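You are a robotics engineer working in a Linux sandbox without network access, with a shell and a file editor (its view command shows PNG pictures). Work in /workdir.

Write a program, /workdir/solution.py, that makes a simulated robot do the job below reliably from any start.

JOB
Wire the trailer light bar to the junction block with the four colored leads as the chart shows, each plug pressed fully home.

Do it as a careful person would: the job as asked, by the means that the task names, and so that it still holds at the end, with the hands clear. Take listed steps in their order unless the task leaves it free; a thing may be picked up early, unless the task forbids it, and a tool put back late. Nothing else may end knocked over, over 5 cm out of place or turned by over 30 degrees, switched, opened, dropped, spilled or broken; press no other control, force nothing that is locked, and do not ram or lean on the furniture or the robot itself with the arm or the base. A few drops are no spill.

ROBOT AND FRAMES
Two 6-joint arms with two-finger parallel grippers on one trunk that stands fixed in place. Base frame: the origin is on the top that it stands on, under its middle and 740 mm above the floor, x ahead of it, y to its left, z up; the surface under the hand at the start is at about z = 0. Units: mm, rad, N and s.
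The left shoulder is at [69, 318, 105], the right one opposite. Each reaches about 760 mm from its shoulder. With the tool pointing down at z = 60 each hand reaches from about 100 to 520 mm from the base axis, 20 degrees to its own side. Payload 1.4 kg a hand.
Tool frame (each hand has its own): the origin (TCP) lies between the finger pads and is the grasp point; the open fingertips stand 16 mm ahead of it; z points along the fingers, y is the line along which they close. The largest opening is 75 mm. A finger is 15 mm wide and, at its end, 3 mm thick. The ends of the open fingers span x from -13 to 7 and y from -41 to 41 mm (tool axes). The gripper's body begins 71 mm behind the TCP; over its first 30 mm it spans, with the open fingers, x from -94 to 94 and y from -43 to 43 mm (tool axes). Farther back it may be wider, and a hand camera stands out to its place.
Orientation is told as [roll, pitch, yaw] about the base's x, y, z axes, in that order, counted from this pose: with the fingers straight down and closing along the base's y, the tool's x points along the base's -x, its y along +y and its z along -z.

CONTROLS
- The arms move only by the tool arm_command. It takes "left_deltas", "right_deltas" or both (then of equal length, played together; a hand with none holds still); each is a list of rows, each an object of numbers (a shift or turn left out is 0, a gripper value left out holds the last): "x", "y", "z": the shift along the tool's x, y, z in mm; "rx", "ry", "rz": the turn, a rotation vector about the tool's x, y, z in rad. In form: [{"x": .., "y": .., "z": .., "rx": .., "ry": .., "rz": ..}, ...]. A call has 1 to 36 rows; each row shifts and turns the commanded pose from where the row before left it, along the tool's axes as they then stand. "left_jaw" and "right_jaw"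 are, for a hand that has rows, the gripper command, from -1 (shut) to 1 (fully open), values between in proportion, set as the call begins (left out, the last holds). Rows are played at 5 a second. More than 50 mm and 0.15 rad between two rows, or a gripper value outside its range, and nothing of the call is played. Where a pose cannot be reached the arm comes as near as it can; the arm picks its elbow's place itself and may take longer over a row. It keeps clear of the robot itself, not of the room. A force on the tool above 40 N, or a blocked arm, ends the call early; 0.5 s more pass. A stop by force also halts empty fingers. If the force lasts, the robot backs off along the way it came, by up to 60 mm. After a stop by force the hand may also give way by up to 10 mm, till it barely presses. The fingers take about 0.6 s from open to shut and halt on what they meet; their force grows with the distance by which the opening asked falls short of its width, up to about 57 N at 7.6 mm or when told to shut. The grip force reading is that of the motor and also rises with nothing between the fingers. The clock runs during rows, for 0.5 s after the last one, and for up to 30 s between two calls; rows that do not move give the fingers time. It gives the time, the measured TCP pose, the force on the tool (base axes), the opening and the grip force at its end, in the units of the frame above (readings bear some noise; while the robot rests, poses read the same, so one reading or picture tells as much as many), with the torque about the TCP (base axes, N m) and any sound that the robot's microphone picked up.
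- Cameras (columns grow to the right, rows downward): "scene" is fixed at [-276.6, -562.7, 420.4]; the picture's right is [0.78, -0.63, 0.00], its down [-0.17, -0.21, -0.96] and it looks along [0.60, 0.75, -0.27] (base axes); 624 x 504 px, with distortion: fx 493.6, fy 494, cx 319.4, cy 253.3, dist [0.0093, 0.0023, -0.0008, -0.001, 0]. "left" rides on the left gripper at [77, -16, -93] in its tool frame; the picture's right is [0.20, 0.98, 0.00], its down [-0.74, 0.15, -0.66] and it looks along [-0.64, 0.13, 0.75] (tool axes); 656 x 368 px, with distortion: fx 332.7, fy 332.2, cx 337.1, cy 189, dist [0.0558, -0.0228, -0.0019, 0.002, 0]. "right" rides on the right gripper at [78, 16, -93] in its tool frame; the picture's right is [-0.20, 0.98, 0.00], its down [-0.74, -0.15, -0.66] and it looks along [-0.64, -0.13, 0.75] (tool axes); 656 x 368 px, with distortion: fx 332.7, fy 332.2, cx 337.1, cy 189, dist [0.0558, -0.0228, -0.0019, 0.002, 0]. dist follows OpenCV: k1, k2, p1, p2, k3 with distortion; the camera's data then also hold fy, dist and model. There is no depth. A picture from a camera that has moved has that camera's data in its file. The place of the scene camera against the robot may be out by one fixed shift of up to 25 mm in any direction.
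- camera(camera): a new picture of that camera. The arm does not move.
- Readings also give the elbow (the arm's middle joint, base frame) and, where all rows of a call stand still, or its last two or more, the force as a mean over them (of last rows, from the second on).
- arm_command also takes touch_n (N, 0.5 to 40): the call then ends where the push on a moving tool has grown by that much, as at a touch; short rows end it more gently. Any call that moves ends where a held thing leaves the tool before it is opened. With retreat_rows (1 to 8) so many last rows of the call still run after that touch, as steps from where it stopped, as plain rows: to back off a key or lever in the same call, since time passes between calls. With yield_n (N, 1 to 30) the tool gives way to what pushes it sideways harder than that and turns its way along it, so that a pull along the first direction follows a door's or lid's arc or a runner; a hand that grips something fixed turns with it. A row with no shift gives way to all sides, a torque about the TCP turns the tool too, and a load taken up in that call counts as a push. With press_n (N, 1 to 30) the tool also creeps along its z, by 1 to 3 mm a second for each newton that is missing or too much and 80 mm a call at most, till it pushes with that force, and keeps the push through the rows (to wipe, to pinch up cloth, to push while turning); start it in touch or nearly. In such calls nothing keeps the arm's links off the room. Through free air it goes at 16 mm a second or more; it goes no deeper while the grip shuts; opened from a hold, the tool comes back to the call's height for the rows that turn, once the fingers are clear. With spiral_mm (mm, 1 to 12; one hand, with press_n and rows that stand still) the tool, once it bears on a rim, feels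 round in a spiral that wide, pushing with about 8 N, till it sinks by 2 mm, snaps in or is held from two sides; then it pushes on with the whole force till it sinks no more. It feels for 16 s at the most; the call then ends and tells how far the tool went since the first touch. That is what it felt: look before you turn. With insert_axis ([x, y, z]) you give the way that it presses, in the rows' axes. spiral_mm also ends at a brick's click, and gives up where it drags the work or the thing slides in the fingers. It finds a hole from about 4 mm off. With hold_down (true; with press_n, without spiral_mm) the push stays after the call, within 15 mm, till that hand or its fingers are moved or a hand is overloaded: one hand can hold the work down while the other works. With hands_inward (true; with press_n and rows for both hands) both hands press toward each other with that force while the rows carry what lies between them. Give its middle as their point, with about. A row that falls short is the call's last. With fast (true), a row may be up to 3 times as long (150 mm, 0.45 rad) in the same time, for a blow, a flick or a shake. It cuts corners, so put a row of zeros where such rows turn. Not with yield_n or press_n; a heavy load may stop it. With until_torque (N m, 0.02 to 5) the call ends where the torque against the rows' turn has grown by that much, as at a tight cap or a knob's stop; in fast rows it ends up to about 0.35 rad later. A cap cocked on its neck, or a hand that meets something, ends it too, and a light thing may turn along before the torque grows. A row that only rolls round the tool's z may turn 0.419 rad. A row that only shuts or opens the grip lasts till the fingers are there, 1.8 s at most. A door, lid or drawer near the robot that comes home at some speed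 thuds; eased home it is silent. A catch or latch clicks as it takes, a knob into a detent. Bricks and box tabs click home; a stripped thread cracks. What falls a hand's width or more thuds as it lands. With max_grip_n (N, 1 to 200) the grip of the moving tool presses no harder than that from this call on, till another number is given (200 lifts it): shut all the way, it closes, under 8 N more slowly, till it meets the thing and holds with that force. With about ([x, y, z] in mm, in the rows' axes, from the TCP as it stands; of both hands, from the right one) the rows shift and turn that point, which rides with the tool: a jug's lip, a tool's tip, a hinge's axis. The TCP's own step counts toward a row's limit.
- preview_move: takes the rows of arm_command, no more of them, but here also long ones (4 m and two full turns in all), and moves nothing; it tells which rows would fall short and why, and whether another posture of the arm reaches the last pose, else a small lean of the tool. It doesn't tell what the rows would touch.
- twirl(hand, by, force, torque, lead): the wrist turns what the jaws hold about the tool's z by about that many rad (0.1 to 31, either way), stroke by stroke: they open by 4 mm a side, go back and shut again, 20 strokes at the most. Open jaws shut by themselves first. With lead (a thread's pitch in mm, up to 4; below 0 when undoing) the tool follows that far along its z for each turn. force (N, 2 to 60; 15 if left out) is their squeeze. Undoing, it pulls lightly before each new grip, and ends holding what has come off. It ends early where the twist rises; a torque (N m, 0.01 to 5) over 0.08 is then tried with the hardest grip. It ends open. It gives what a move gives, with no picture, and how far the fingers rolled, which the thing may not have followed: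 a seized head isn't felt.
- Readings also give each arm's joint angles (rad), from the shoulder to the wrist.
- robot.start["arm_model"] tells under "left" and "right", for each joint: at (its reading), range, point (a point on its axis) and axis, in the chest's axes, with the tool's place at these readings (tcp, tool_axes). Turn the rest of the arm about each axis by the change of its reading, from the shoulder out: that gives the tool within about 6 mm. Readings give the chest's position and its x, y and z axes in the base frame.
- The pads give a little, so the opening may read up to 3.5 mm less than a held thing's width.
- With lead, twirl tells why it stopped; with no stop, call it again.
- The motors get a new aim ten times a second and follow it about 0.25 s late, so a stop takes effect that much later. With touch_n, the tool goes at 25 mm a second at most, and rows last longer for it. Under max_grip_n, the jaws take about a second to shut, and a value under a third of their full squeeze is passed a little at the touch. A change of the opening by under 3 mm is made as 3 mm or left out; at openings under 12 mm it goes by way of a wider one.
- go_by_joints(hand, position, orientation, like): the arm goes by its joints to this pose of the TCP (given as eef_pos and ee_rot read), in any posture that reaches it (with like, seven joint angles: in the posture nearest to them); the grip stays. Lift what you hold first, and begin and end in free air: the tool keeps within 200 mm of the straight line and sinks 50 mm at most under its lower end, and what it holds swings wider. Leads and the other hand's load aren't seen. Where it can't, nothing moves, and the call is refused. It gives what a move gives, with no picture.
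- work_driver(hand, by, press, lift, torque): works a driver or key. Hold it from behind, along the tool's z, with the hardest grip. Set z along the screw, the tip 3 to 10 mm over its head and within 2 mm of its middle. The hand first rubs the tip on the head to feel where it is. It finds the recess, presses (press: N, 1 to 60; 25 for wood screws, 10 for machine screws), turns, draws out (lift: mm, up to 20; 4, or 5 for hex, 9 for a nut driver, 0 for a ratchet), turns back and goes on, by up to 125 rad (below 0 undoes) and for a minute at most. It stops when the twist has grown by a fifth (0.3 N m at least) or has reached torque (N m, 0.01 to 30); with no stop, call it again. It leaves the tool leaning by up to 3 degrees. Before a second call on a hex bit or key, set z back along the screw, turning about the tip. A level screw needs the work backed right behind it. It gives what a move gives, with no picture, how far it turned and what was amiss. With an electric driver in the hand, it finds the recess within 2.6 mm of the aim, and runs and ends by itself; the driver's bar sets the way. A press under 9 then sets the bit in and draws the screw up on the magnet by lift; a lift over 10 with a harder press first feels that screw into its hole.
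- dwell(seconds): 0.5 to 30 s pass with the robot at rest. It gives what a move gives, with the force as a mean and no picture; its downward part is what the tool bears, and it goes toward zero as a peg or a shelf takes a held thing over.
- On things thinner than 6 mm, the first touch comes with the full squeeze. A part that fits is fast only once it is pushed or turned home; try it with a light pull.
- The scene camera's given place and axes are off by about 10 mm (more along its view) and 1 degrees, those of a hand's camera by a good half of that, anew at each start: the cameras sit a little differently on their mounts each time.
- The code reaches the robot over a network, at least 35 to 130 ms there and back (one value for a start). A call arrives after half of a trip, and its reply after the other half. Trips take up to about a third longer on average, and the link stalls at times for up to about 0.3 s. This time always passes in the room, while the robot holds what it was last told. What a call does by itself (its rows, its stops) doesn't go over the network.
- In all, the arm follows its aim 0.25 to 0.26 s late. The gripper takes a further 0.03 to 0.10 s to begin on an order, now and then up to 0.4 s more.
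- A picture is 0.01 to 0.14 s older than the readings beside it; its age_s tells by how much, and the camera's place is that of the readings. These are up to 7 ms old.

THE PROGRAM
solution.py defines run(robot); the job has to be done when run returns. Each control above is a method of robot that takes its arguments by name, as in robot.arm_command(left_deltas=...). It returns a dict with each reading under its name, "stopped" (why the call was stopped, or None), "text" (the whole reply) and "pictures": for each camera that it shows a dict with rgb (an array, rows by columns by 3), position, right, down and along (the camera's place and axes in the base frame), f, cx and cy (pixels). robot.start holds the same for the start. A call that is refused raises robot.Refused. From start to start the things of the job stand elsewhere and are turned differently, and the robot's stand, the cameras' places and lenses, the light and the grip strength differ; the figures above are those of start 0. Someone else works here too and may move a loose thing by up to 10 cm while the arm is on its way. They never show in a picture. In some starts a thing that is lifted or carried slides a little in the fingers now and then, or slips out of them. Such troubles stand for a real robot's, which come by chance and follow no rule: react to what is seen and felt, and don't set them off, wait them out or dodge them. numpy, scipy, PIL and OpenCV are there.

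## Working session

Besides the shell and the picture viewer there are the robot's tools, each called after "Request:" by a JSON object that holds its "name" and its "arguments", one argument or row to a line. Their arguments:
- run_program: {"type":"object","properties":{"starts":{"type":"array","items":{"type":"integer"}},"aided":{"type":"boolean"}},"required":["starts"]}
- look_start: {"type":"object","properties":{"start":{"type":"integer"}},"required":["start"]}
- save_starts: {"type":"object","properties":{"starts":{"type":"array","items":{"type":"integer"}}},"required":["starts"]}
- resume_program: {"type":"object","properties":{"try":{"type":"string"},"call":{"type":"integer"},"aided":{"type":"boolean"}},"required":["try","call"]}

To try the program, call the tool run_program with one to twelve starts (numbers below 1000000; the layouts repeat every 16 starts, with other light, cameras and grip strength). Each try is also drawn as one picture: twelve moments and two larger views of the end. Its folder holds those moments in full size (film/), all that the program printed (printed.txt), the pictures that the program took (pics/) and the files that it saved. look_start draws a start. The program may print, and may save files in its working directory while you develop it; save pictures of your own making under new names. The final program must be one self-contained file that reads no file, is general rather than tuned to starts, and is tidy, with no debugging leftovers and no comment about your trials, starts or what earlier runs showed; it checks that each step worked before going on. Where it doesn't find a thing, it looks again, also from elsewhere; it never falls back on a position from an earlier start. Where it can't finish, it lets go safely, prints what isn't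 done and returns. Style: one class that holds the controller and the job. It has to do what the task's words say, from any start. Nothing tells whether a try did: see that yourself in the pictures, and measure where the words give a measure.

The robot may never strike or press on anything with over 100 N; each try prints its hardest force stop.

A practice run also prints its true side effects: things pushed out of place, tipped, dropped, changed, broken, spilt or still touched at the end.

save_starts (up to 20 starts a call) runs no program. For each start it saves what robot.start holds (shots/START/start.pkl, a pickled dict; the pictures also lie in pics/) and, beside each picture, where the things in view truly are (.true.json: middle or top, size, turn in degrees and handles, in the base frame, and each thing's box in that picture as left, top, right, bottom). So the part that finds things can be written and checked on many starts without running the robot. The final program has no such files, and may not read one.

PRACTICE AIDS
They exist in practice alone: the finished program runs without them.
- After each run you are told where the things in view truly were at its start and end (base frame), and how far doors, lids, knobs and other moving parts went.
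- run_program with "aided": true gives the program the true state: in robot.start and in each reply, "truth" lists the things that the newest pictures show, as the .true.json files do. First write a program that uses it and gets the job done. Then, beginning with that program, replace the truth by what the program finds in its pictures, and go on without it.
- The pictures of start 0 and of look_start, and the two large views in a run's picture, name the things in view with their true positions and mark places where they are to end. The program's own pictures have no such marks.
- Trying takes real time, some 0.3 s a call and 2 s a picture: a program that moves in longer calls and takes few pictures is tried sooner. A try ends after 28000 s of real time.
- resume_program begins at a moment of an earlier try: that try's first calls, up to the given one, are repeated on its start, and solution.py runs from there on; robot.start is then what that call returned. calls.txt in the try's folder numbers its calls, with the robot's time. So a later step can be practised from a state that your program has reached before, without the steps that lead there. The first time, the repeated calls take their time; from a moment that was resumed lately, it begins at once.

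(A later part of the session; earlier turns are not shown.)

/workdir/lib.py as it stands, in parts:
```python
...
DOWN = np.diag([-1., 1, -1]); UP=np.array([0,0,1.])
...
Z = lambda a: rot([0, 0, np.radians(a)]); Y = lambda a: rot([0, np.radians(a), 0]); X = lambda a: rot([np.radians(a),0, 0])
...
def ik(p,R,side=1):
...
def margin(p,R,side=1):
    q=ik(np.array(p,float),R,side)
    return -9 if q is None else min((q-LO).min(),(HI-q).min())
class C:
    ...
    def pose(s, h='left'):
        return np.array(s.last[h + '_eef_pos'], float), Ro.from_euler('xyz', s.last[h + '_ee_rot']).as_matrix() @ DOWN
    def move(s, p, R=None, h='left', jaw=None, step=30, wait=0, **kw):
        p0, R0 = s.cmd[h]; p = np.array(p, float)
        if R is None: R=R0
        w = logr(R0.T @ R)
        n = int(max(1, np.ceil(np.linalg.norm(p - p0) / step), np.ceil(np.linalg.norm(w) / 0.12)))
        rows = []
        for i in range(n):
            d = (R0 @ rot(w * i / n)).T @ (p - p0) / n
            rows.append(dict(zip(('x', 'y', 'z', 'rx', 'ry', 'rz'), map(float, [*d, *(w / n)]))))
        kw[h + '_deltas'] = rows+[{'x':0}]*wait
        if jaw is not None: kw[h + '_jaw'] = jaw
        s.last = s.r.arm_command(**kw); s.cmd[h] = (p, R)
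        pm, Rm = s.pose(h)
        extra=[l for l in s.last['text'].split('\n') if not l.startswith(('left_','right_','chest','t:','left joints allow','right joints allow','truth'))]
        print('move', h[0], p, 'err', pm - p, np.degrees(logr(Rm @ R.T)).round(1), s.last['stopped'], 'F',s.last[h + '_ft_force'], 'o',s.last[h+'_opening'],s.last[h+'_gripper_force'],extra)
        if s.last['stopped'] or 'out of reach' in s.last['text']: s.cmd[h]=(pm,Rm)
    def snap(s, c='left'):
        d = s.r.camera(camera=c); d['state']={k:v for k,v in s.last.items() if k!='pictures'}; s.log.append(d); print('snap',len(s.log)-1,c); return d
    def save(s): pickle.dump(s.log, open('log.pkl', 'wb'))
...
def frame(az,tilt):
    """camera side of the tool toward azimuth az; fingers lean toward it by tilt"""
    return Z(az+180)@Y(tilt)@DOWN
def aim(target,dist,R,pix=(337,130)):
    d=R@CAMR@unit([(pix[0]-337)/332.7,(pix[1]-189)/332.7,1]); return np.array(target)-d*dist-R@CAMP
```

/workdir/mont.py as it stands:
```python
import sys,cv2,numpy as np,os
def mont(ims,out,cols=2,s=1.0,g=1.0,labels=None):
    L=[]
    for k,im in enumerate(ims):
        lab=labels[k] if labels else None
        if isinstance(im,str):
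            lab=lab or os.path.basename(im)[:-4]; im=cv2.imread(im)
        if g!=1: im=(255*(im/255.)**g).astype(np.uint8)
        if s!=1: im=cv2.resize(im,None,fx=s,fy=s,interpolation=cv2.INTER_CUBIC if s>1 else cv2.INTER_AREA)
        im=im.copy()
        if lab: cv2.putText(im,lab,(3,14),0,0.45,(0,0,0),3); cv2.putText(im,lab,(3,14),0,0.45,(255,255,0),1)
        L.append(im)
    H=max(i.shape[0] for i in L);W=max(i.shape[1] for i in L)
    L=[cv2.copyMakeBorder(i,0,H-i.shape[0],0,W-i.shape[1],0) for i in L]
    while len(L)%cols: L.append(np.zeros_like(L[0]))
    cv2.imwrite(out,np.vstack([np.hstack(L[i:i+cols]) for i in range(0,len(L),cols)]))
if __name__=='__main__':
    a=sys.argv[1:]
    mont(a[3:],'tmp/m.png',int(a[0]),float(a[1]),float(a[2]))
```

```bash
cd /workdir; cat > solution.py <<'EOF'
import sys; sys.path.insert(0,'/workdir')
from lib import *
def run(robot):
    c = C(robot)
    def go(t,d,az,tilt,**k):
        R=frame(az,tilt); p=aim(t,d,R); print('margin',margin(p,R))
        c.move(p,R,wait=2,**k); c.snap()
    go([250,250,20],260,180,0,jaw=-1)
    go([250,250,20],170,180,0)
    go([250,250,20],170,120,25)
    go([250,250,20],260,75,30)
    c.move([250,300,130],DOWN)
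    go([250,430,0],300,-50,30)
    go([276,423,7],170,-100,30)
    go([276,423,7],150,180,0)
    c.move([250,300,130],DOWN)
    go([220,110,0],300,45,30)
    c.move([230,0,130],DOWN,jaw=-0.6)
    R=Z(90)@Y(-35)@DOWN
    c.move([230,-170,130], R, 'right',jaw=1); c.snap('right')
    c.move([230,0,130],Z(-90)@DOWN); c.snap('right')
    c.save()
EOF
python3 -c "
from lib import *
for t,d,az,tilt in [([250,250,20],260,75,30),([250,430,0],300,-50,30),([220,110,0],300,45,30)]:
    R=frame(az,tilt); p=aim(t,d,R); print(p,R[:,0],R[:,2],ik(p,R),margin(p,R))
print(margin([230,-170,130],Z(90)@Y(-35)@DOWN,-1))
"
```

```text
[234.222 235.762 158.492] [0.224 0.837 0.5  ] [ 0.129  0.483 -0.866] [ 0.904 -0.063  1.946  1.592  1.983 -0.859] -0.055794800779779274
[250.819 453.549 178.269] [ 0.557 -0.663  0.5  ] [ 0.321 -0.383 -0.866] [-1.141  0.063  1.734  1.588  1.102  1.069] -0.05160382342241565
[196.47  108.764 178.269] [0.612 0.612 0.5  ] [ 0.354  0.354 -0.866] [ 1.39   0.123  1.674  1.662  1.995 -0.898] -0.12570625407369795
0.40250454642858235
```

Request:
{"name": "run_program", "arguments": {
  "starts": [5],
  "aided": true
}}

```text
start 5: the program ran to its end; ended at 36 s after 23 calls; force stops 0; side effects: none; picture: runs/004_start5/film.png
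truly, at the start (base frame, mm): white lamp lead middle [120.0, 7.0, 3.0]; brown lamp lead middle [96.0, 572.0, 3.0]; brown bullet plug middle [99.0, 439.0, 7.0], turned 161.0 degrees; brown bullet plug middle [141.0, 447.0, 7.0], turned 53.0 degrees; yellow lamp lead middle [300.0, 553.0, 3.0]; yellow bullet plug middle [276.0, 423.0, 7.0], turned 125.0 degrees; yellow bullet plug middle [318.0, 422.0, 7.0], turned 152.0 degrees; green lamp lead middle [265.0, -27.0, 3.0]; green bullet plug middle [284.0, 104.0, 7.0], turned 144.0 degrees; green bullet plug middle [324.0, 91.0, 7.0], turned 13.0 degrees; light bar chart middle [583.0, 257.0, 133.0], turned -94.0 degrees
truly, at the end (base frame, mm): white lamp lead middle [120.0, 7.0, 3.0]; white bullet plug middle [116.0, 139.0, 7.0], turned 154.0 degrees; white bullet plug middle [157.0, 134.0, 7.0], turned 24.0 degrees; brown lamp lead middle [96.0, 572.0, 3.0]; brown bullet plug middle [99.0, 439.0, 7.0], turned 161.0 degrees; brown bullet plug middle [141.0, 447.0, 7.0], turned 53.0 degrees; yellow lamp lead middle [300.0, 553.0, 3.0]; yellow bullet plug middle [276.0, 423.0, 7.0], turned 125.0 degrees; yellow bullet plug middle [318.0, 422.0, 7.0], turned 152.0 degrees; green lamp lead middle [265.0, -27.0, 3.0]; green bullet plug middle [284.0, 104.0, 7.0], turned 144.0 degrees; green bullet plug middle [324.0, 91.0, 7.0], turned 13.0 degrees; light bar chart middle [583.0, 257.0, 133.0], turned -94.0 degrees
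margin 0.07634136782573164
move l [196.201 238.444 148.856] err [ 4.899 -2.244  0.044] [-0.6 -0.2 -0.1] None F [2.5, -0.2, 2.4] o 0.0 43.3 []
snap 0 left
margin 0.42398247843150383
move l [241.582 247.914  71.714] err [ 0.918 -2.614  4.286] [-0.5 -0.4  0.2] None F [0.6, -0.2, 1.2] o 0.0 43.8 []
snap 1 left
margin 0.1741207566946601
move l [255.306 236.637  70.426] err [-1.606 -0.037 -0.526] [-0.4 -0.2  0.8] None F [-1.6, 1.7, -0.5] o 0.0 43.7 []
snap 2 left
margin -0.055794800779779274
move l [234.222 235.762 158.492] err [  5.278  -1.162 -22.992] [-1.6 -0.1 10.3] None F [2.9, -1.6, 0.6] o 0.0 43.7 ['left hand out of reach, approached as far as the arm can: row 6 (row 6: joint 4 at its end (1 is at the shoulder); short by 8.0 mm and 0.052 rad)']
snap 3 left
move l [250. 300. 130.] err [0.5 2.6 3.6] [ 1.   0.3 -1. ] None F [3.2, 0.3, 2.0] o 0.0 43.7 []
margin -0.05160382342241565
move l [250.819 453.549 178.269] err [ -1.719 -72.449 -22.469] [ 17.3  -7.2 -61.6] None F [-0.7, -1.7, -1.3] o 0.0 44.2 ['left hand out of reach, approached as far as the arm can: row 11 (row 11: joint 4 at its end (1 is at the shoulder); short by 5.0 mm and 0.052 rad)']
snap 4 left
margin 0.11522589467956257
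move l [281.279 440.922  55.994] err [-2.879 -5.022  3.906] [-0.6  0.6  0.1] None F [-1.9, -2.2, 0.0] o 0.0 43.8 []
snap 5 left
margin 0.5500645194009559
move l [277.666 423.018  41.571] err [ 3.034 -0.918  0.729] [-1.4  0.2  1.7] None F [1.7, 0.8, 0.8] o 0.0 43.8 []
snap 6 left
move l [250. 300. 130.] err [ 1.4  0.2 -1.9] [-1.3  0.7  0.8] None F [-1.3, 0.0, -0.5] o 0.0 43.9 []
margin -0.12570625407369795
move l [196.47  108.764 178.269] err [ 31.53   99.136 -25.469] [-19.5  -7.   69.9] None F [-1.3, 1.0, -0.8] o 0.0 44.1 ['left hand out of reach, approached as far as the arm can: row 10 (row 10: joint 4 at its end (1 is at the shoulder); short by 5.0 mm and 0.052 rad)']
snap 7 left
move l [230.   0. 130.] err [0.3 6.  1.6] [ 1.3 -0.1 -0.8] None F [-0.3, 0.9, 0.1] o 15.2 0.0 []
move r [ 230. -170.  130.] err [ 1.3 -1.8  0.7] [-0.7  0.1 -0.7] None F [0.9, 0.2, 0.0] o 75.1 0.0 []
snap 8 right
move l [230.   0. 130.] err [ 0.8  0.6 -3.6] [ 1.3 -0.1  0.3] None F [2.6, -2.6, 2.1] o 15.2 0.1 []
snap 9 right
```

```bash
cd /workdir; P=runs/004_start5/pics; python3 mont.py 2 1 0.8 $(ls $P/*.png | grep -v 000_)
```

```text
(no output)
```

View /workdir/tmp/m.png

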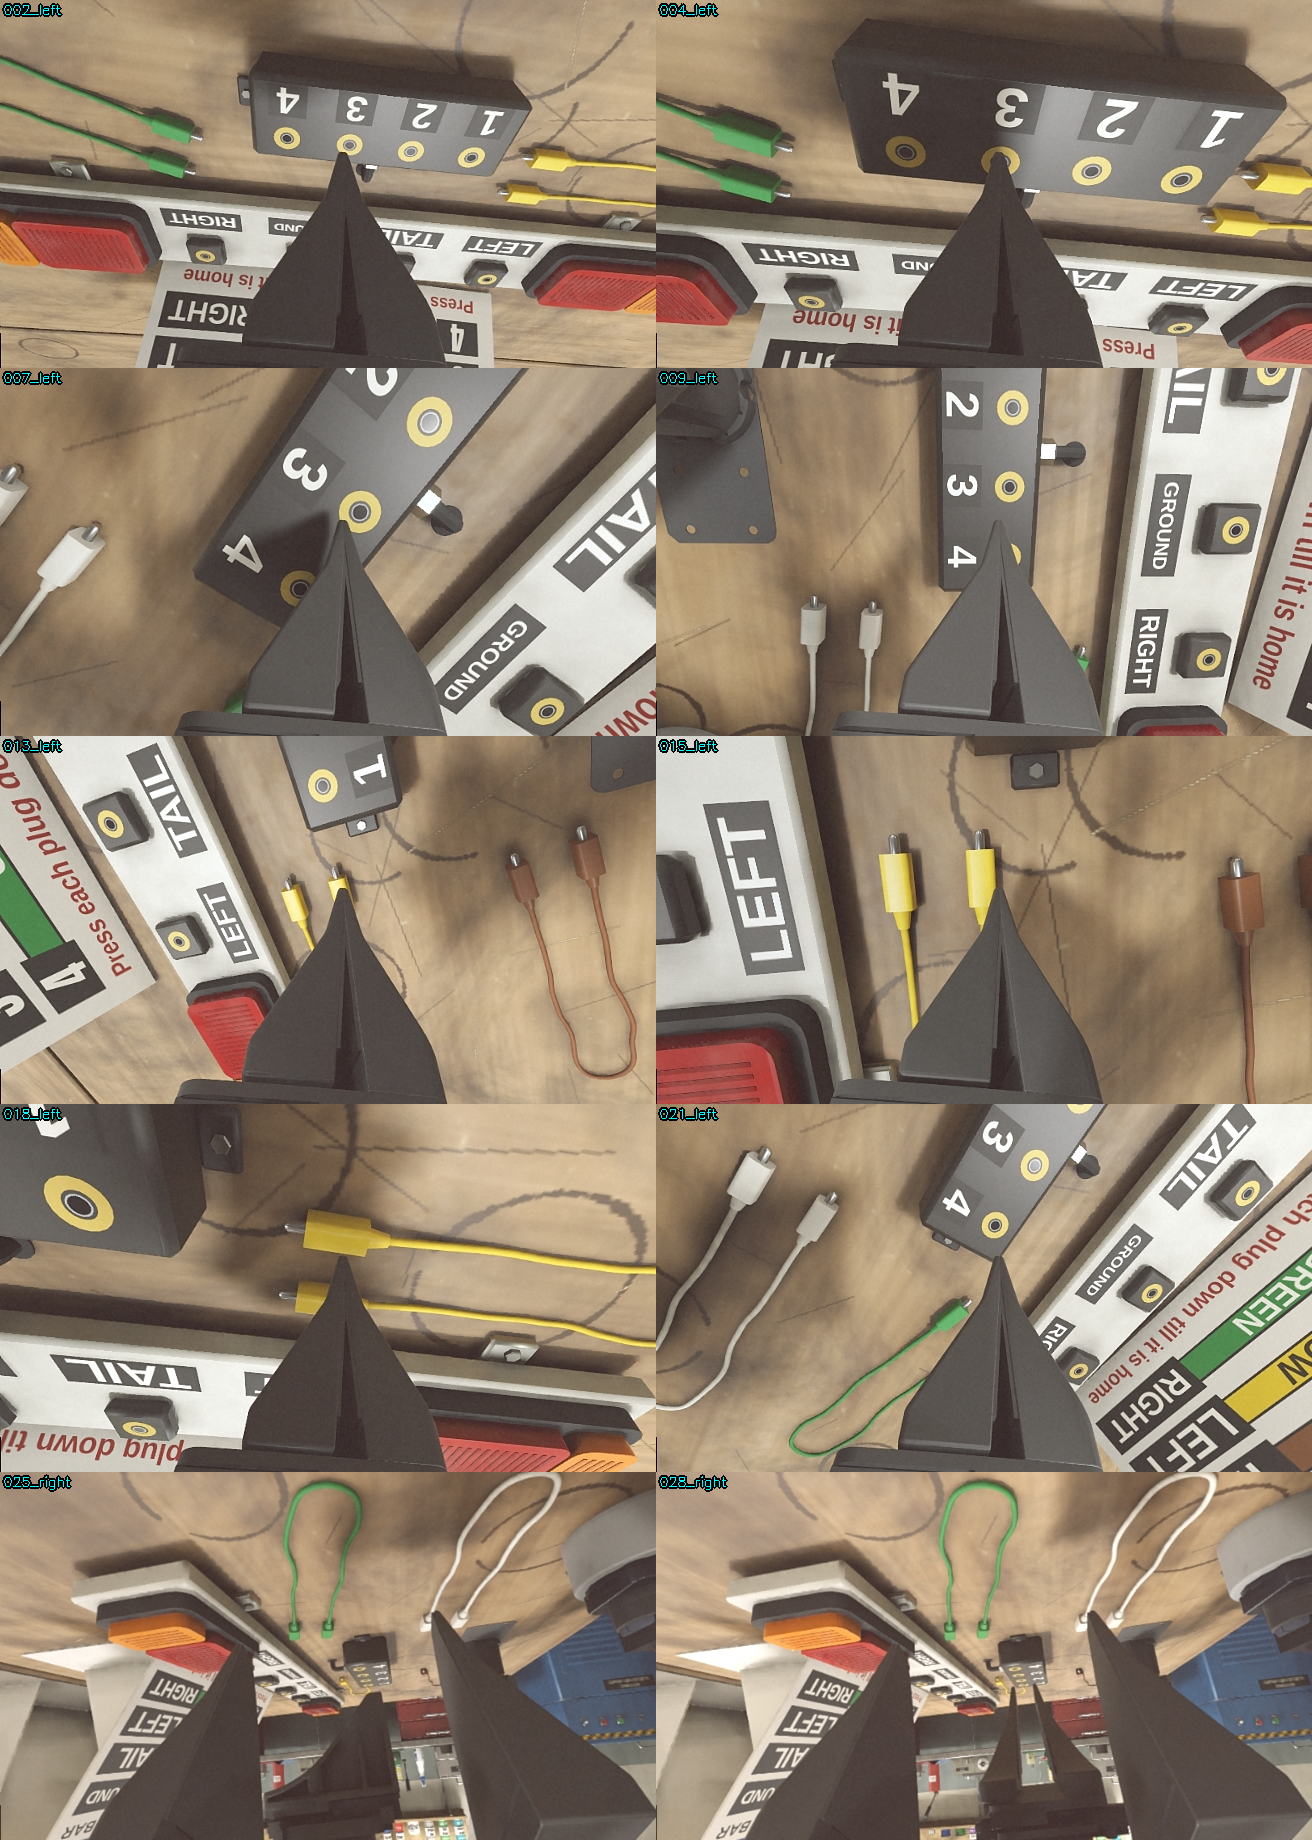

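```bash
cd /workdir; python3 -c "
import cv2,numpy as np
from mont import mont
P='runs/004_start5/pics/'
def crop(f,x,y,w,h,s,g=1,flip=False):
    im=cv2.imread(P+f+'.png')[y:y+h,x:x+w]
    im=(255*(im/255.)**g).astype(np.uint8)
    if flip: im=im[::-1,::-1]
    return cv2.resize(im,None,fx=s,fy=s,interpolation=cv2.INTER_CUBIC)
mont([crop('025_right',260,208,160,160,4,0.45,1),crop('028_right',290,208,160,160,4,0.45,1),crop('015_left',210,75,160,140,4),crop('007_left',310,20,160,160,4)],'tmp/m.png')
"
```

```text
(no output)
```

View /workdir/tmp/m.png

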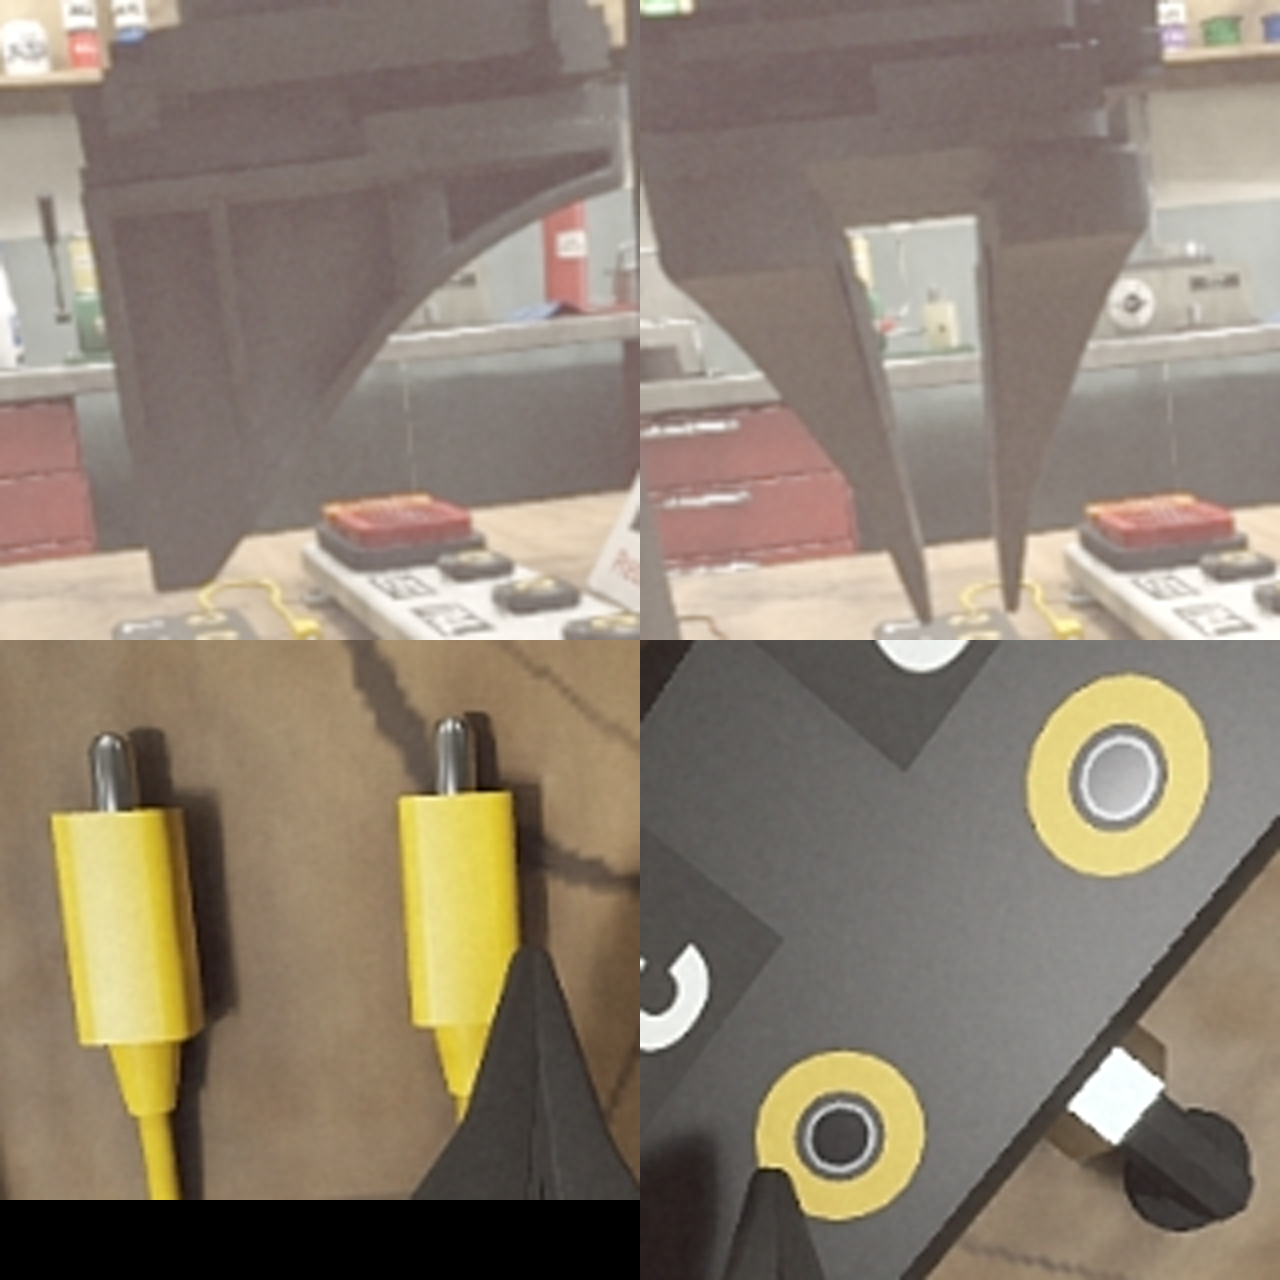

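```bash
cd /workdir; cat > vis.py <<'EOF'
from lib import *
import json
class Cam:
    def __init__(s,d):
        s.p=np.array(d['position'],float); R=np.array([d['right'],d['down'],d['along']],float).T
        u,_,v=np.linalg.svd(R); s.R=u@v
        s.K=np.array([[d['f'],0,d['cx']],[0,d.get('fy',d['f']),d['cy']],[0,0,1.]]); s.D=np.array(d['dist'],float); s.rgb=d.get('rgb')
    def proj(s,P,p=None,R=None):
        p=s.p if p is None else p; R=s.R if R is None else R
        Q=(np.asarray(P,float)-p)@R; x=Q[...,0]/Q[...,2]; y=Q[...,1]/Q[...,2]; r=x*x+y*y; k1,k2,p1,p2,k3=s.D
        g=1+r*(k1+r*(k2+r*k3))
        return np.stack([s.K[0,0]*(x*g+2*p1*x*y+p2*(r+2*x*x))+s.K[0,2],s.K[1,1]*(y*g+p1*(r+2*y*y)+2*p2*x*y)+s.K[1,2]],-1)
    def norm(s,uv):
        n=cv2.undistortPoints(np.asarray(uv,float).reshape(-1,1,2),s.K,s.D).reshape(-1,2); return np.c_[n,np.ones(len(n))]
    def ground(s,uv,z):
        d=s.norm(uv)@s.R.T; return s.p+d*((z-s.p[2])/d[:,2:])
def load(f):
    d=json.load(open(f[:-4]+'.json')); d['rgb']=cv2.imread(f)[...,::-1].copy(); return Cam(d)
def rings0(rgb):
    f=cv2.GaussianBlur(rgb.astype(np.float32),(0,0),0.7)
    y=(np.minimum(f[...,0],f[...,1]*1.15)-f[...,2])
    out=[]
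    for th in (25,35,50,70):
        m=(y>th).astype(np.uint8)
        cs,hi=cv2.findContours(m,cv2.RETR_CCOMP,cv2.CHAIN_APPROX_NONE)
        for c,h in zip(cs,hi[0] if hi is not None else []):
            if h[3]>=0 or h[2]<0 or not 20<len(c)<400: continue
            e=cv2.fitEllipse(c); A=cv2.contourArea(c)
            if abs(A/(np.pi*e[1][0]*e[1][1]/4)-1)>0.03: continue
            if all(np.hypot(*(np.array(e[0])-o[0]))>5 for o in out): out.append(e)
    return out
EOF
python3 -c "
from vis import *
import glob
for f in sorted(glob.glob('runs/004_start5/pics/*left.png')):
    c=load(f); print(f[-12:],c.p)
    for e in rings0(c.rgb): print('   ',np.round(e[0],1),np.round(e[1],1),c.ground(e[0],30)[0].round(1))
for i in (3,5,9,10,14):
  for t in json.load(open(f'shots/{i}/pics/000_left.true.json'))['things']:
    if 'chart' in t['name']: print(t)
"
```

```text
000_left.png [318.7 280.3 215.4]
    [534.6 140.7] [24. 38.] [408.  427.5  30. ]
    [374.5 125.1] [28.1 33.2] [417.3 324.5  30. ]
    [203.8 106.6] [26.8 36.5] [426.7 220.6  30. ]
002_left.png [122.7 221.3 242.5]
    [204.8 255.8] [12.4 21.1] [423.1 141.9  30. ]
    [470.9 156.9] [20.4 29.4] [251.4 350.8  30. ]
    [410.5 150.9] [21.6 27.6] [255.3 303.7  30. ]
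    [349.3 144. ] [21.9 27.1] [258.8 256.4  30. ]
    [286.5 137.6] [22.9 28. ] [263.  209.3  30. ]
    [486.8 279.1] [10.1 19.8] [398.7 441.2  30. ]
004_left.png [163.8 229.8 169.5]
    [523.6 327.8] [11.9 26.7] [404.  440.1  30. ]
    [155.  301.6] [13.1 28.4] [431.2 138.1  30. ]
    [525.1 179.1] [27.  44.8] [256.  349.9  30. ]
    [435.4 170.2] [29.4 41.3] [260.2 301.7  30. ]
    [249.3 151.2] [29.7 40.5] [268.9 205.   30. ]
007_left.png [222.9 255.7 187.4]
    [647.9 340.2] [ 8.  17.2] [475.1 277.9  30. ]
    [546.9 342.9] [26.8 36.3] [425.7 236.9  30. ]
    [359.9 142.9] [42.7 43.1] [258.  252.8  30. ]
    [429.1  53.5] [45.5 52.7] [254.6 302.2  30. ]
009_left.png [223.7 259.3 255. ]
    [552.3 291.2] [22.7 27.7] [431.2 138.1  30. ]
    [579.3 161.8] [25.9 31.7] [425.6 241.4  30. ]
    [353.2 118.4] [31.  32.2] [258.3 257.7  30. ]
    [356.3  39.3] [33.  36.4] [254.8 305.8  30. ]
013_left.png [226.3 334.8 267.3]
    [178.6 204.8] [18.5 25.1] [410.7 431.   30. ]
    [110.2  87.6] [22.8 32.6] [421.8 331.7  30. ]
    [ 8.1 44.1] [ 6.4 13.1] [482.4 290.4  30. ]
    [322.5  49.3] [31.  34.7] [262.4 337.   30. ]
015_left.png [291.  414.4 180.3]
018_left.png [203.3 405.9 136.6]
    [138.9 324.8] [15.2 35.7] [438.3 326.9  30. ]
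    [78.2 99.1] [46. 80.] [275.6 329.4  30. ]
021_left.png [172.6 241.3 257.8]
    [422.2 266.5] [15.  21.5] [426.4 141.5  30. ]
    [495.5 188.9] [17.3 24.9] [420.3 243.3  30. ]
    [338.6 120.7] [27.1 29.2] [260.4 210.6  30. ]
    [591.1  88.9] [19.6 31.6] [413.9 346.9  30. ]
    [378.3  60.9] [28.9 33.4] [256.9 258.3  30. ]
{'name': 'light bar chart', 'centre': [583.0, 305.0, 133.0], 'size': [420.0, 193.0, 265.0], 'yaw': -96.0, 'tilt': 0, 'foot_top_z': [0.0, 265.0], 'box': [-1, 110, 560, 380]}
{'name': 'light bar chart', 'centre': [583.0, 257.0, 133.0], 'size': [420.0, 193.0, 265.0], 'yaw': -94.0, 'tilt': 0, 'foot_top_z': [0.0, 265.0], 'box': [-1, 127, 534, 380]}
{'name': 'light bar chart', 'centre': [586.0, 347.0, 133.0], 'size': [420.0, 193.0, 265.0], 'yaw': -92.0, 'tilt': 0, 'foot_top_z': [0.0, 265.0], 'box': [37, 146, 634, 381]}
{'name': 'light bar chart', 'centre': [554.0, 221.0, 133.0], 'size': [420.0, 193.0, 265.0], 'yaw': -89.0, 'tilt': 0, 'foot_top_z': [0.0, 265.0], 'box': [-1, 94, 471, 380]}
{'name': 'light bar chart', 'centre': [592.0, 188.0, 133.0], 'size': [420.0, 193.0, 265.0], 'yaw': -91.0, 'tilt': 0, 'foot_top_z': [0.0, 265.0], 'box': [-1, 128, 423, 380]}
```

```bash
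cd /workdir; cat > ba0.py <<'EOF'
from vis import *
import glob
from scipy.optimize import least_squares
obs=[];cams=[]
init=np.array([[253,350],[256,303],[259,256],[262,209],[408,430],[417,330],[425,235],[430,140]],float)
for f in sorted(glob.glob('runs/004_start5/pics/*left.png')):
    c=load(f); cams.append(c)
    for e in rings0(c.rgb):
        g=c.ground(e[0],30)[0]; d=np.linalg.norm(init-g[:2],axis=1)
        if d.min()<32 and e[1][0]>9: obs.append((len(cams)-1,d.argmin(),np.array(e[0]),e))
names=[f[-12:-9] for f in sorted(glob.glob('runs/004_start5/pics/*left.png'))]
# plug body centres, by eye
pl={'y1':[276,423,7],'y2':[318,422,7],'b1':[99,439,7],'b2':[141,447,7],'g1':[284,104,7],'g2':[324,91,7],'w1':[116,139,7],'w2':[157,134,7]}
po=[('002','y1',(547,160)),('002','y2',(522,192)),('002','g1',(174,128)),('002','g2',(169,165)),('015','y2',(241,143)),('015','y1',(326,139)),('015','b2',(586,167)),('013','y2',(295,166)),('013','b1',(588,124)),('013','b2',(522,146)),('009','w1',(157,255)),('009','w2',(215,258)),('021','w1',(93,72)),('021','w2',(159,115)),('021','g1',(296,211)),('007','w2',(70,188)),('018','y1',(338,128)),('004','g1',(86,133)),('004','g2',(94,185)),('004','y1',(622,177)),('004','y2',(578,220))]
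def pts(x):
    P=[]
    for k in (0,1):
        cx,cy,z,a,sp=x[k*5:k*5+5]
        P+=[[cx+np.sin(a)*sp*(i-1.5),cy-np.cos(a)*sp*(i-1.5),z] for i in range(4)]
    return np.array(P)
def res(x,pr=False):
    P=pts(x); m=x[10:16]; r=[m[:3]/6,m[3:]/0.015]
    po_=[]
    for i,c in enumerate(cams):
        d=x[16+6*i:22+6*i]; R=rot(d[3:])@c.R; po_.append((c.p+d[:3]+R@m[:3],R@rot(m[3:]))); r+=[d[:3]/4,d[3:]/0.04]
        if pr: print(names[i],d[:3],np.degrees(d[3:]))
    for i,k,uv,e in obs:
        r.append((cams[i].proj(P[k],*po_[i])-uv)/0.5)
        if pr:
            Q=(P[k]-po_[i][0]); c=cams[i]; t=np.linspace(0,6.28,40)
            q=c.proj(P[k]+8*np.c_[np.cos(t),np.sin(t),0*t],*po_[i]); ee=cv2.fitEllipse(q.astype(np.float32))
            print('   ',names[i],k,r[-1]*.5,'diam',16*(np.array(e[1])+1)/ee[1])
    for n,k,uv in po:
        i=names.index(n); r.append((cams[i].proj(pl[k],*po_[i])-uv)/1.5)
        if pr: print('  ',n,k,r[-1]*1.5)
    return np.concatenate(r)
x=np.r_[257,280,35,0,45,420,280,35,0,95,np.zeros(6+6*len(cams))]
s=least_squares(res,x,loss='soft_l1'); res(s.x,1); print(s.x[:16]); print(np.sqrt(np.diag(np.linalg.inv(s.jac.T@s.jac)))[:16])
EOF
python3 ba0.py
```

```text
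000 [ 0.344 -0.264 -0.649] [-0.04   0.016 -1.4  ]
002 [-1.87  -1.346  2.519] [-0.594 -0.386 -1.281]
004 [-3.052 -1.323  1.349] [-0.396 -0.334 -1.501]
007 [ 0.527 -3.458 -0.614] [-0.237 -0.386 -0.838]
009 [ 1.424 -4.294  0.259] [-0.787 -0.308 -0.741]
013 [-7.255 -2.038 -1.861] [ 0.67  -1.666 -1.366]
015 [-3.46   0.451 -5.804] [-0.235 -0.563 -0.481]
018 [-4.515 -0.29   0.683] [ 0.795 -0.262 -0.606]
021 [-0.047 -3.031 -1.44 ] [-0.897 -0.607 -0.985]
    000 4 [-0.006 -0.012] diam [21.121 20.453]
    000 5 [-0.006  0.036] diam [20.326 20.43 ]
    000 6 [ 0.009 -0.025] diam [19.445 19.337]
    002 7 [0.088 0.047] diam [24.252 21.591]
    002 0 [-0.159 -0.05 ] diam [21.337 20.764]
    002 1 [-0.095 -0.118] diam [21.118 20.499]
    002 2 [-0.016  0.325] diam [20.29  20.681]
    002 3 [ 0.285 -0.015] diam [20.972 20.661]
    002 4 [0.057 0.022] diam [22.525 21.052]
    004 4 [ 0.096 -0.232] diam [24.883 21.144]
    004 7 [-0.163  0.067] diam [23.373 21.052]
    004 0 [ 0.052 -0.05 ] diam [20.686 19.949]
    004 1 [-0.066  0.09 ] diam [20.286 19.966]
    004 3 [-0.044 -0.045] diam [18.85  18.973]
    007 6 [ 0.041 -0.038] diam [20.884 20.651]
    007 2 [-0.096  0.015] diam [19.945 19.407]
    007 1 [0.052 0.052] diam [19.809 19.839]
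    009 7 [-0.013 -0.173] diam [21.939 21.337]
    009 6 [0.06  0.154] diam [21.302 20.863]
    009 2 [-0.148 -0.022] diam [20.543 20.501]
    009 1 [ 0.11  -0.014] diam [20.439 20.286]
    013 4 [-0.274  0.052] diam [22.034 21.125]
    013 5 [ 0.134 -0.149] diam [21.653 20.661]
    013 0 [0.092 0.148] diam [20.431 20.347]
    018 5 [0.019 0.018] diam [22.896 20.723]
    018 0 [-0.01  -0.036] diam [19.696 19.403]
    021 7 [-0.026  0.027] diam [23.683 22.087]
    021 6 [ 0.001 -0.063] diam [22.796 21.332]
    021 3 [-0.11   0.137] diam [20.794 20.659]
    021 5 [0.015 0.008] diam [22.228 20.691]
    021 2 [ 0.115 -0.105] diam [20.461 20.124]
   002 y1 [ 0.61  -1.287]
   002 y2 [0.254 1.714]
   002 g1 [-1.058 -0.65 ]
   002 g2 [-1.395 -1.26 ]
   015 y2 [-0.028 -0.267]
   015 y1 [0.544 0.363]
   015 b2 [-0.326 -0.121]
   013 y2 [0.218 1.262]
   013 b1 [-0.023 -3.265]
   013 b2 [-0.116 -0.355]
   009 w1 [ 0.994 -0.336]
   009 w2 [-1.089  1.548]
   021 w1 [0.633 2.075]
   021 w2 [-0.027 -1.82 ]
   021 g1 [-1.878 -0.08 ]
   007 w2 [-0.013 -0.295]
   018 y1 [0.025 0.257]
   004 g1 [5.145 0.891]
   004 g2 [-0.816 -1.558]
   004 y1 [-0.271  0.056]
   004 y2 [0.534 1.903]
[258.756 270.073  40.692  -0.002  45.914 418.692 269.938  36.678  -0.001 100.691   4.834  -0.301  -0.276  -0.013  -0.036   0.052]
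[0.668 0.483 1.171 0.003 0.294 2.275 0.544 2.01  0.004 0.896 1.763 2.19  1.632 0.013 0.015 0.015]
```

```bash
cd /workdir; cat > solution.py <<'EOF'
import sys; sys.path.insert(0,'/workdir')
from lib import *
def run(robot):
    c = C(robot)
    c.move([300,300,100],DOWN,jaw=-1,wait=2)
    print('deadband')
    p=np.array([300,300,100.])
    for ax in (0,1,2):
        for d in (1,1,1,1,1,-1,-1,-1,-1,-1):
            p=p.copy(); p[ax]+=d; c.move(p)
    for tilt in (0,-15,-55):
        print('tilt',tilt)
        R=frame(180,tilt); x=[245,300]
        c.move([*x,110],R); print(margin([*x,50],R))
        c.move([*x,75],R,wait=2)
        c.move([*x,30],R,touch_n=4,step=5)
        p=c.pose()[0]
        for d in (0,4,8,12,16,20):
            c.move(p-[0,0,d],R,wait=3)
        c.move([*x,75],R,wait=2)
        c.move([*x,30],R,touch_n=4,step=5)
        c.move(c.cmd['left'][0],c.cmd['left'][1],wait=8,press_n=25,insert_axis=list(R.T@-UP))
        c.snap('scene')
        c.cmd['left']=c.pose()
        c.move([*x,110],R,wait=2)
    c.save()
EOF
sed -i "s/print('move', h\[0\], p, 'err', pm - p,/print('move', h[0], p.round(1), 'err', (pm - p).round(1),/" lib.py
```

```text
(no output)
```

Request:
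{"name": "run_program", "arguments": {
  "starts": [5]
}}

```text
start 5: the program ran to its end; ended at 71 s after 73 calls; force stops 0; side effects: none; picture: runs/005_start5/film.png
truly, at the start (base frame, mm): white lamp lead middle [120.0, 7.0, 3.0]; brown lamp lead middle [96.0, 572.0, 3.0]; brown bullet plug middle [99.0, 439.0, 7.0], turned 161.0 degrees; brown bullet plug middle [141.0, 447.0, 7.0], turned 53.0 degrees; yellow lamp lead middle [300.0, 553.0, 3.0]; yellow bullet plug middle [276.0, 423.0, 7.0], turned 125.0 degrees; yellow bullet plug middle [318.0, 422.0, 7.0], turned 152.0 degrees; green lamp lead middle [265.0, -27.0, 3.0]; green bullet plug middle [284.0, 104.0, 7.0], turned 144.0 degrees; green bullet plug middle [324.0, 91.0, 7.0], turned 13.0 degrees; light bar chart middle [583.0, 257.0, 133.0], turned -94.0 degrees
truly, at the end (base frame, mm): brown lamp lead middle [96.0, 572.0, 3.0]; brown bullet plug middle [99.0, 439.0, 7.0], turned 161.0 degrees; brown bullet plug middle [141.0, 447.0, 7.0], turned 53.0 degrees; yellow lamp lead middle [300.0, 553.0, 3.0]; yellow bullet plug middle [276.0, 423.0, 7.0], turned 125.0 degrees; yellow bullet plug middle [318.0, 422.0, 7.0], turned 152.0 degrees; green lamp lead middle [265.0, -27.0, 3.0]; green bullet plug middle [284.0, 104.0, 7.0], turned 144.0 degrees; green bullet plug middle [324.0, 91.0, 7.0], turned 13.0 degrees; light bar chart middle [583.0, 257.0, 133.0], turned -94.0 degrees
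 the arm would meet the robot's body; short by 5.0 mm and 0.035 rad)"]
move l [243.9 300.7 107.4] err [ 0.   0.  -0.1] [ 0.  25.4 -0.2] None F [0.0, 0.7, 0.9] o 0.0 43.3 ["left hand out of reach, approached as far as the arm can: row 1 (row 1: the arm would meet the robot's body; short by 0.0 mm and 0.105 rad)"]
move l [243.9 300.7 103.4] err [-0.1  0.   3.9] [ 0.  25.4 -0.2] None F [0.3, 0.4, 0.6] o 0.0 44.0 ["left hand out of reach, approached as far as the arm can: row 1 (row 1: the arm would meet the robot's body; short by 1.0 mm and 0.105 rad)"]
move l [243.9 300.7  99.4] err [-0.1  0.   7.8] [ 0.  25.4 -0.2] None F [0.9, 1.2, 1.4] o 0.0 44.1 ["left hand out of reach, approached as far as the arm can: row 1 (row 1: the arm would meet the robot's body; short by 2.0 mm and 0.105 rad)"]
move l [243.9 300.7  95.4] err [-0.1  0.  11.8] [ 0.  25.4 -0.2] None F [0.8, 1.2, 0.6] o 0.0 43.8 ["left hand out of reach, approached as far as the arm can: row 1 (row 1: the arm would meet the robot's body; short by 3.0 mm and 0.105 rad)"]
move l [243.9 300.7  91.4] err [-0.1  0.2 15.8] [ 0.  25.4 -0.1] None F [0.5, -0.9, 0.4] o 0.0 43.7 ["left hand out of reach, approached as far as the arm can: row 1 (row 1: the arm would meet the robot's body; short by 4.0 mm and 0.105 rad)"]
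move l [243.9 300.7  87.4] err [-0.1  0.2 19.7] [ 0.  25.4 -0.1] None F [0.7, -0.2, 0.4] o 0.0 44.2 ["left hand out of reach, approached as far as the arm can: row 1 (row 1: the arm would meet the robot's body; short by 5.0 mm and 0.105 rad)"]
move l [245. 300.  75.] err [-1.3  0.9 32.1] [ 0.  25.4 -0.1] None F [1.6, -0.7, 0.5] o 0.0 44.1 ["left hand out of reach, approached as far as the arm can: row 1 (row 1: the arm would meet the robot's body; short by 8.0 mm and 0.105 rad)"]
move l [245. 300.  30.] err [-1.3  0.9 77.1] [ 0.  25.5 -0.1] None F [1.2, 0.7, 0.6] o 0.0 43.6 ["left hand out of reach, approached as far as the arm can: row 1 (row 1: the arm would meet the robot's body; short by 5.0 mm and 0.035 rad)"]
move l [243.7 300.9 107.1] err [ 0.   0.  -0.1] [0. 0. 0.] None F [0.5, 0.1, 0.6] o 0.0 43.2 ["left hand out of reach, approached as far as the arm can: row 1 (row 1: the arm would meet the robot's body; short by 0.0 mm and 0.0 rad)"]
snap 2 scene
move l [245. 300. 110.] err [-1.3  0.9 -3. ] [ 0.  25.5 -0.1] None F [0.0, 0.6, 0.7] o 0.0 43.4 ["left hand out of reach, approached as far as the arm can: row 1 (row 1: the arm would meet the robot's body; short by 1.0 mm and 0.105 rad)"]
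```

```bash
cd /workdir; cut -c1-260 $(ls -d runs/* | tail -1)/printed.txt | head -52
```

```text
move l [300. 300. 100.] err [ 1.3 -1.7  0.3] [-0.3  0.5  0.2] None F [1.8, -0.1, 1.0] o 0.0 43.7 []
deadband
move l [301. 300. 100.] err [ 0.4 -1.6  0.2] [-0.3  0.5  0.2] None F [0.8, 0.2, 0.4] o 0.0 43.6 []
move l [302. 300. 100.] err [-0.6 -1.6  0.2] [-0.3  0.5  0.2] None F [1.4, 0.4, 0.8] o 0.0 44.1 []
move l [303. 300. 100.] err [-1.6 -1.7  0.2] [-0.3  0.5  0.2] None F [0.2, -1.1, 0.2] o 0.0 43.9 []
move l [304. 300. 100.] err [-2.6 -1.8  0.3] [-0.3  0.5  0.2] None F [-1.0, -0.7, -0.7] o 0.0 43.7 []
move l [305. 300. 100.] err [-3.5 -1.6  0.3] [-0.3  0.5  0.2] None F [-0.7, -0.2, -1.3] o 0.0 43.9 []
move l [304. 300. 100.] err [-2.5 -1.7  0.3] [-0.3  0.5  0.2] None F [-1.3, -0.2, -0.8] o 0.0 44.3 []
move l [303. 300. 100.] err [-1.5 -1.6  0.3] [-0.3  0.5  0.2] None F [-0.7, 0.6, 0.2] o 0.0 43.8 []
move l [302. 300. 100.] err [-0.6 -1.5  0.3] [-0.3  0.5  0.2] None F [2.0, 0.0, 0.0] o 0.0 43.9 []
move l [301. 300. 100.] err [ 0.4 -1.6  0.2] [-0.3  0.5  0.2] None F [1.8, -0.3, 1.4] o 0.0 43.7 []
move l [300. 300. 100.] err [ 0.6 -1.5  0.3] [-0.3  0.6  0.2] None F [0.9, 0.0, 1.2] o 0.0 43.6 []
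move l [300. 301. 100.] err [ 0.  -2.  -0.1] [-0.3  0.6  0.2] None F [2.0, -0.9, 1.2] o 0.0 44.0 []
move l [300. 302. 100.] err [ 0.1 -2.1 -0.2] [-0.3  0.6  0.3] None F [0.5, -1.2, 0.4] o 0.0 43.8 []
move l [300. 303. 100.] err [ 0.1 -2.1 -0.1] [-0.3  0.6  0.3] None F [0.8, -0.7, 1.2] o 0.0 44.0 []
move l [300. 304. 100.] err [ 0.2 -1.8 -0.3] [-0.3  0.6  0.3] None F [1.4, -0.2, 1.0] o 0.0 43.8 []
move l [300. 305. 100.] err [ 0.3 -1.5 -0.2] [-0.3  0.6  0.3] None F [1.9, -0.4, 0.6] o 0.0 43.2 []
move l [300. 304. 100.] err [ 0.3 -0.7 -0.2] [-0.3  0.6  0.3] None F [0.2, 0.5, 0.8] o 0.0 43.8 []
move l [300. 303. 100.] err [ 0.  -0.3 -0.3] [-0.3  0.6  0.2] None F [0.7, -0.9, 1.5] o 0.0 43.7 []
move l [300. 302. 100.] err [ 0.   0.2 -0.3] [-0.2  0.6  0.1] None F [0.6, 0.7, 0.1] o 0.0 43.7 []
move l [300. 301. 100.] err [ 0.1  0.6 -0.1] [-0.3  0.6  0. ] None F [-0.2, 0.5, 0.2] o 0.0 43.3 []
move l [300. 300. 100.] err [ 0.1 -0.5 -0.3] [-0.3  0.6 -0.1] None F [1.2, 0.4, -0.1] o 0.0 43.8 []
move l [300. 300. 101.] err [ 0.  -0.4 -1.3] [-0.3  0.6 -0.1] None F [0.6, -0.3, 0.5] o 0.0 43.8 []
move l [300. 300. 102.] err [ 0.  -0.4 -2.2] [-0.3  0.6 -0.1] None F [0.3, 1.2, 0.2] o 0.0 43.4 []
move l [300. 300. 103.] err [-0.1 -0.4 -3.2] [-0.3  0.6 -0.1] None F [0.1, 1.1, -0.8] o 0.0 43.3 []
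move l [300. 300. 104.] err [-0.8 -0.1 -4.1] [-0.3  0.7  0. ] None F [0.0, 0.2, -1.6] o 0.0 44.1 []
move l [300. 300. 105.] err [-1.5  0.1 -4.1] [-0.3  0.9  0. ] None F [0.7, 0.1, -0.5] o 0.0 44.0 []
move l [300. 300. 104.] err [-1.1 -0.1 -3.2] [-0.3  0.8  0. ] None F [0.9, 0.2, -0.1] o 0.0 43.8 []
move l [300. 300. 103.] err [-1.  -0.1 -2.2] [-0.3  0.8  0. ] None F [0.4, -0.4, 0.2] o 0.0 44.2 []
move l [300. 300. 102.] err [-0.9 -0.3 -1.2] [-0.3  0.8  0. ] None F [1.3, -0.3, 0.2] o 0.0 44.0 []
move l [300. 300. 101.] err [-0.9 -0.3 -0.1] [-0.3  0.8  0. ] None F [0.2, 0.0, 0.1] o 0.0 44.1 []
move l [300. 300. 100.] err [-0.3 -0.4  0.5] [-0.3  0.6 -0.1] None F [1.8, 0.8, 0.7] o 0.0 44.0 []
tilt 0
move l [245. 300. 110.] err [3.1 0.7 0.1] [-0.3 -0.3 -0. ] None F [1.7, 0.6, 1.1] o 0.0 43.3 []
0.5149619393170259
move l [245. 300.  75.] err [-0.2  0.1  3.1] [-0.3 -0.3 -0. ] None F [-0.2, -0.1, 1.5] o 0.0 43.7 []
move l [245. 300.  30.] err [ 0.3 -0.1 26.1] [-0.3 -0.3 -0. ] stopped in row 7 (left hand): the force on the tool changed by as much as was asked; the commanded pose now lies on the row's line, as far along as the tool got F [0.8, 0.3, 1.0] o 0.0 43.9 ["stoppe
move l [245.3 299.9  56.1] err [ 0.  -0.1  0.1] [-0.2 -0.3 -0. ] None F [-0.9, 0.4, 0.3] o 0.0 43.8 []
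move l [245.3 299.9  52.1] err [ 0.2 -0.5  3.9] [-0.2 -0.3 -0.1] None F [1.8, 1.9, 3.7] o 0.0 44.3 []
move l [245.3 299.9  48.1] err [ 0.3 -0.5  7.7] [-0.2 -0.3 -0.1] None F [1.0, 0.7, 8.5] o 0.0 43.4 []
move l [245.3 299.9  44.1] err [ 0.4 -0.5 11.6] [-0.2 -0.3 -0.1] None F [1.4, -0.5, 11.9] o 0.0 44.1 []
move l [245.3 299.9  40.1] err [ 0.5 -0.4 15.4] [-0.2 -0.5 -0.1] None F [1.2, 0.3, 15.7] o 0.0 43.7 []
move l [245.3 299.9  36.1] err [ 0.5 -0.5 19.3] [-0.  -0.6 -0.2] None F [-0.2, -0.4, 20.0] o 0.0 44.1 []
move l [245. 300.  75.] err [-4.7 -0.4 -6.4] [ 0.1  1.2 -0.1] None F [0.1, -0.6, -0.7] o 0.0 43.6 []
move l [245. 300.  30.] err [ 0.3  0.1 26.2] [0. 0. 0.] stopped in row 6 (left hand): the force on the tool changed by as much as was asked; the commanded pose now lies on the row's line, as far along as the tool got F [0.1, -0.8, 1.2] o 0.0 43.9 ["stopped in 
move l [245.3 300.1  56.2] err [ 0.2 -0.2 -1.3] [ 0.1 -0.4  0. ] None F [1.1, -0.4, 24.7] o 0.0 44.0 []
snap 0 scene
move l [245. 300. 110.] err [ -2.    0.  -30.4] [-0.   1.3  0.1] None F [0.4, -0.9, -1.5] o 0.0 43.5 []
tilt -15
move l [245. 300. 110.] err [  0.8  -0.4 -24.7] [-0.2  1.  -0.2] None F [1.7, 1.5, 0.9] o 0.0 43.4 []
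0.6293195546756838
move l [245. 300.  75.] err [  0.9  -0.5 -19.8] [-0.2  0.4 -0.2] None F [-0.4, 0.7, 7.7] o 0.0 43.3 []
```

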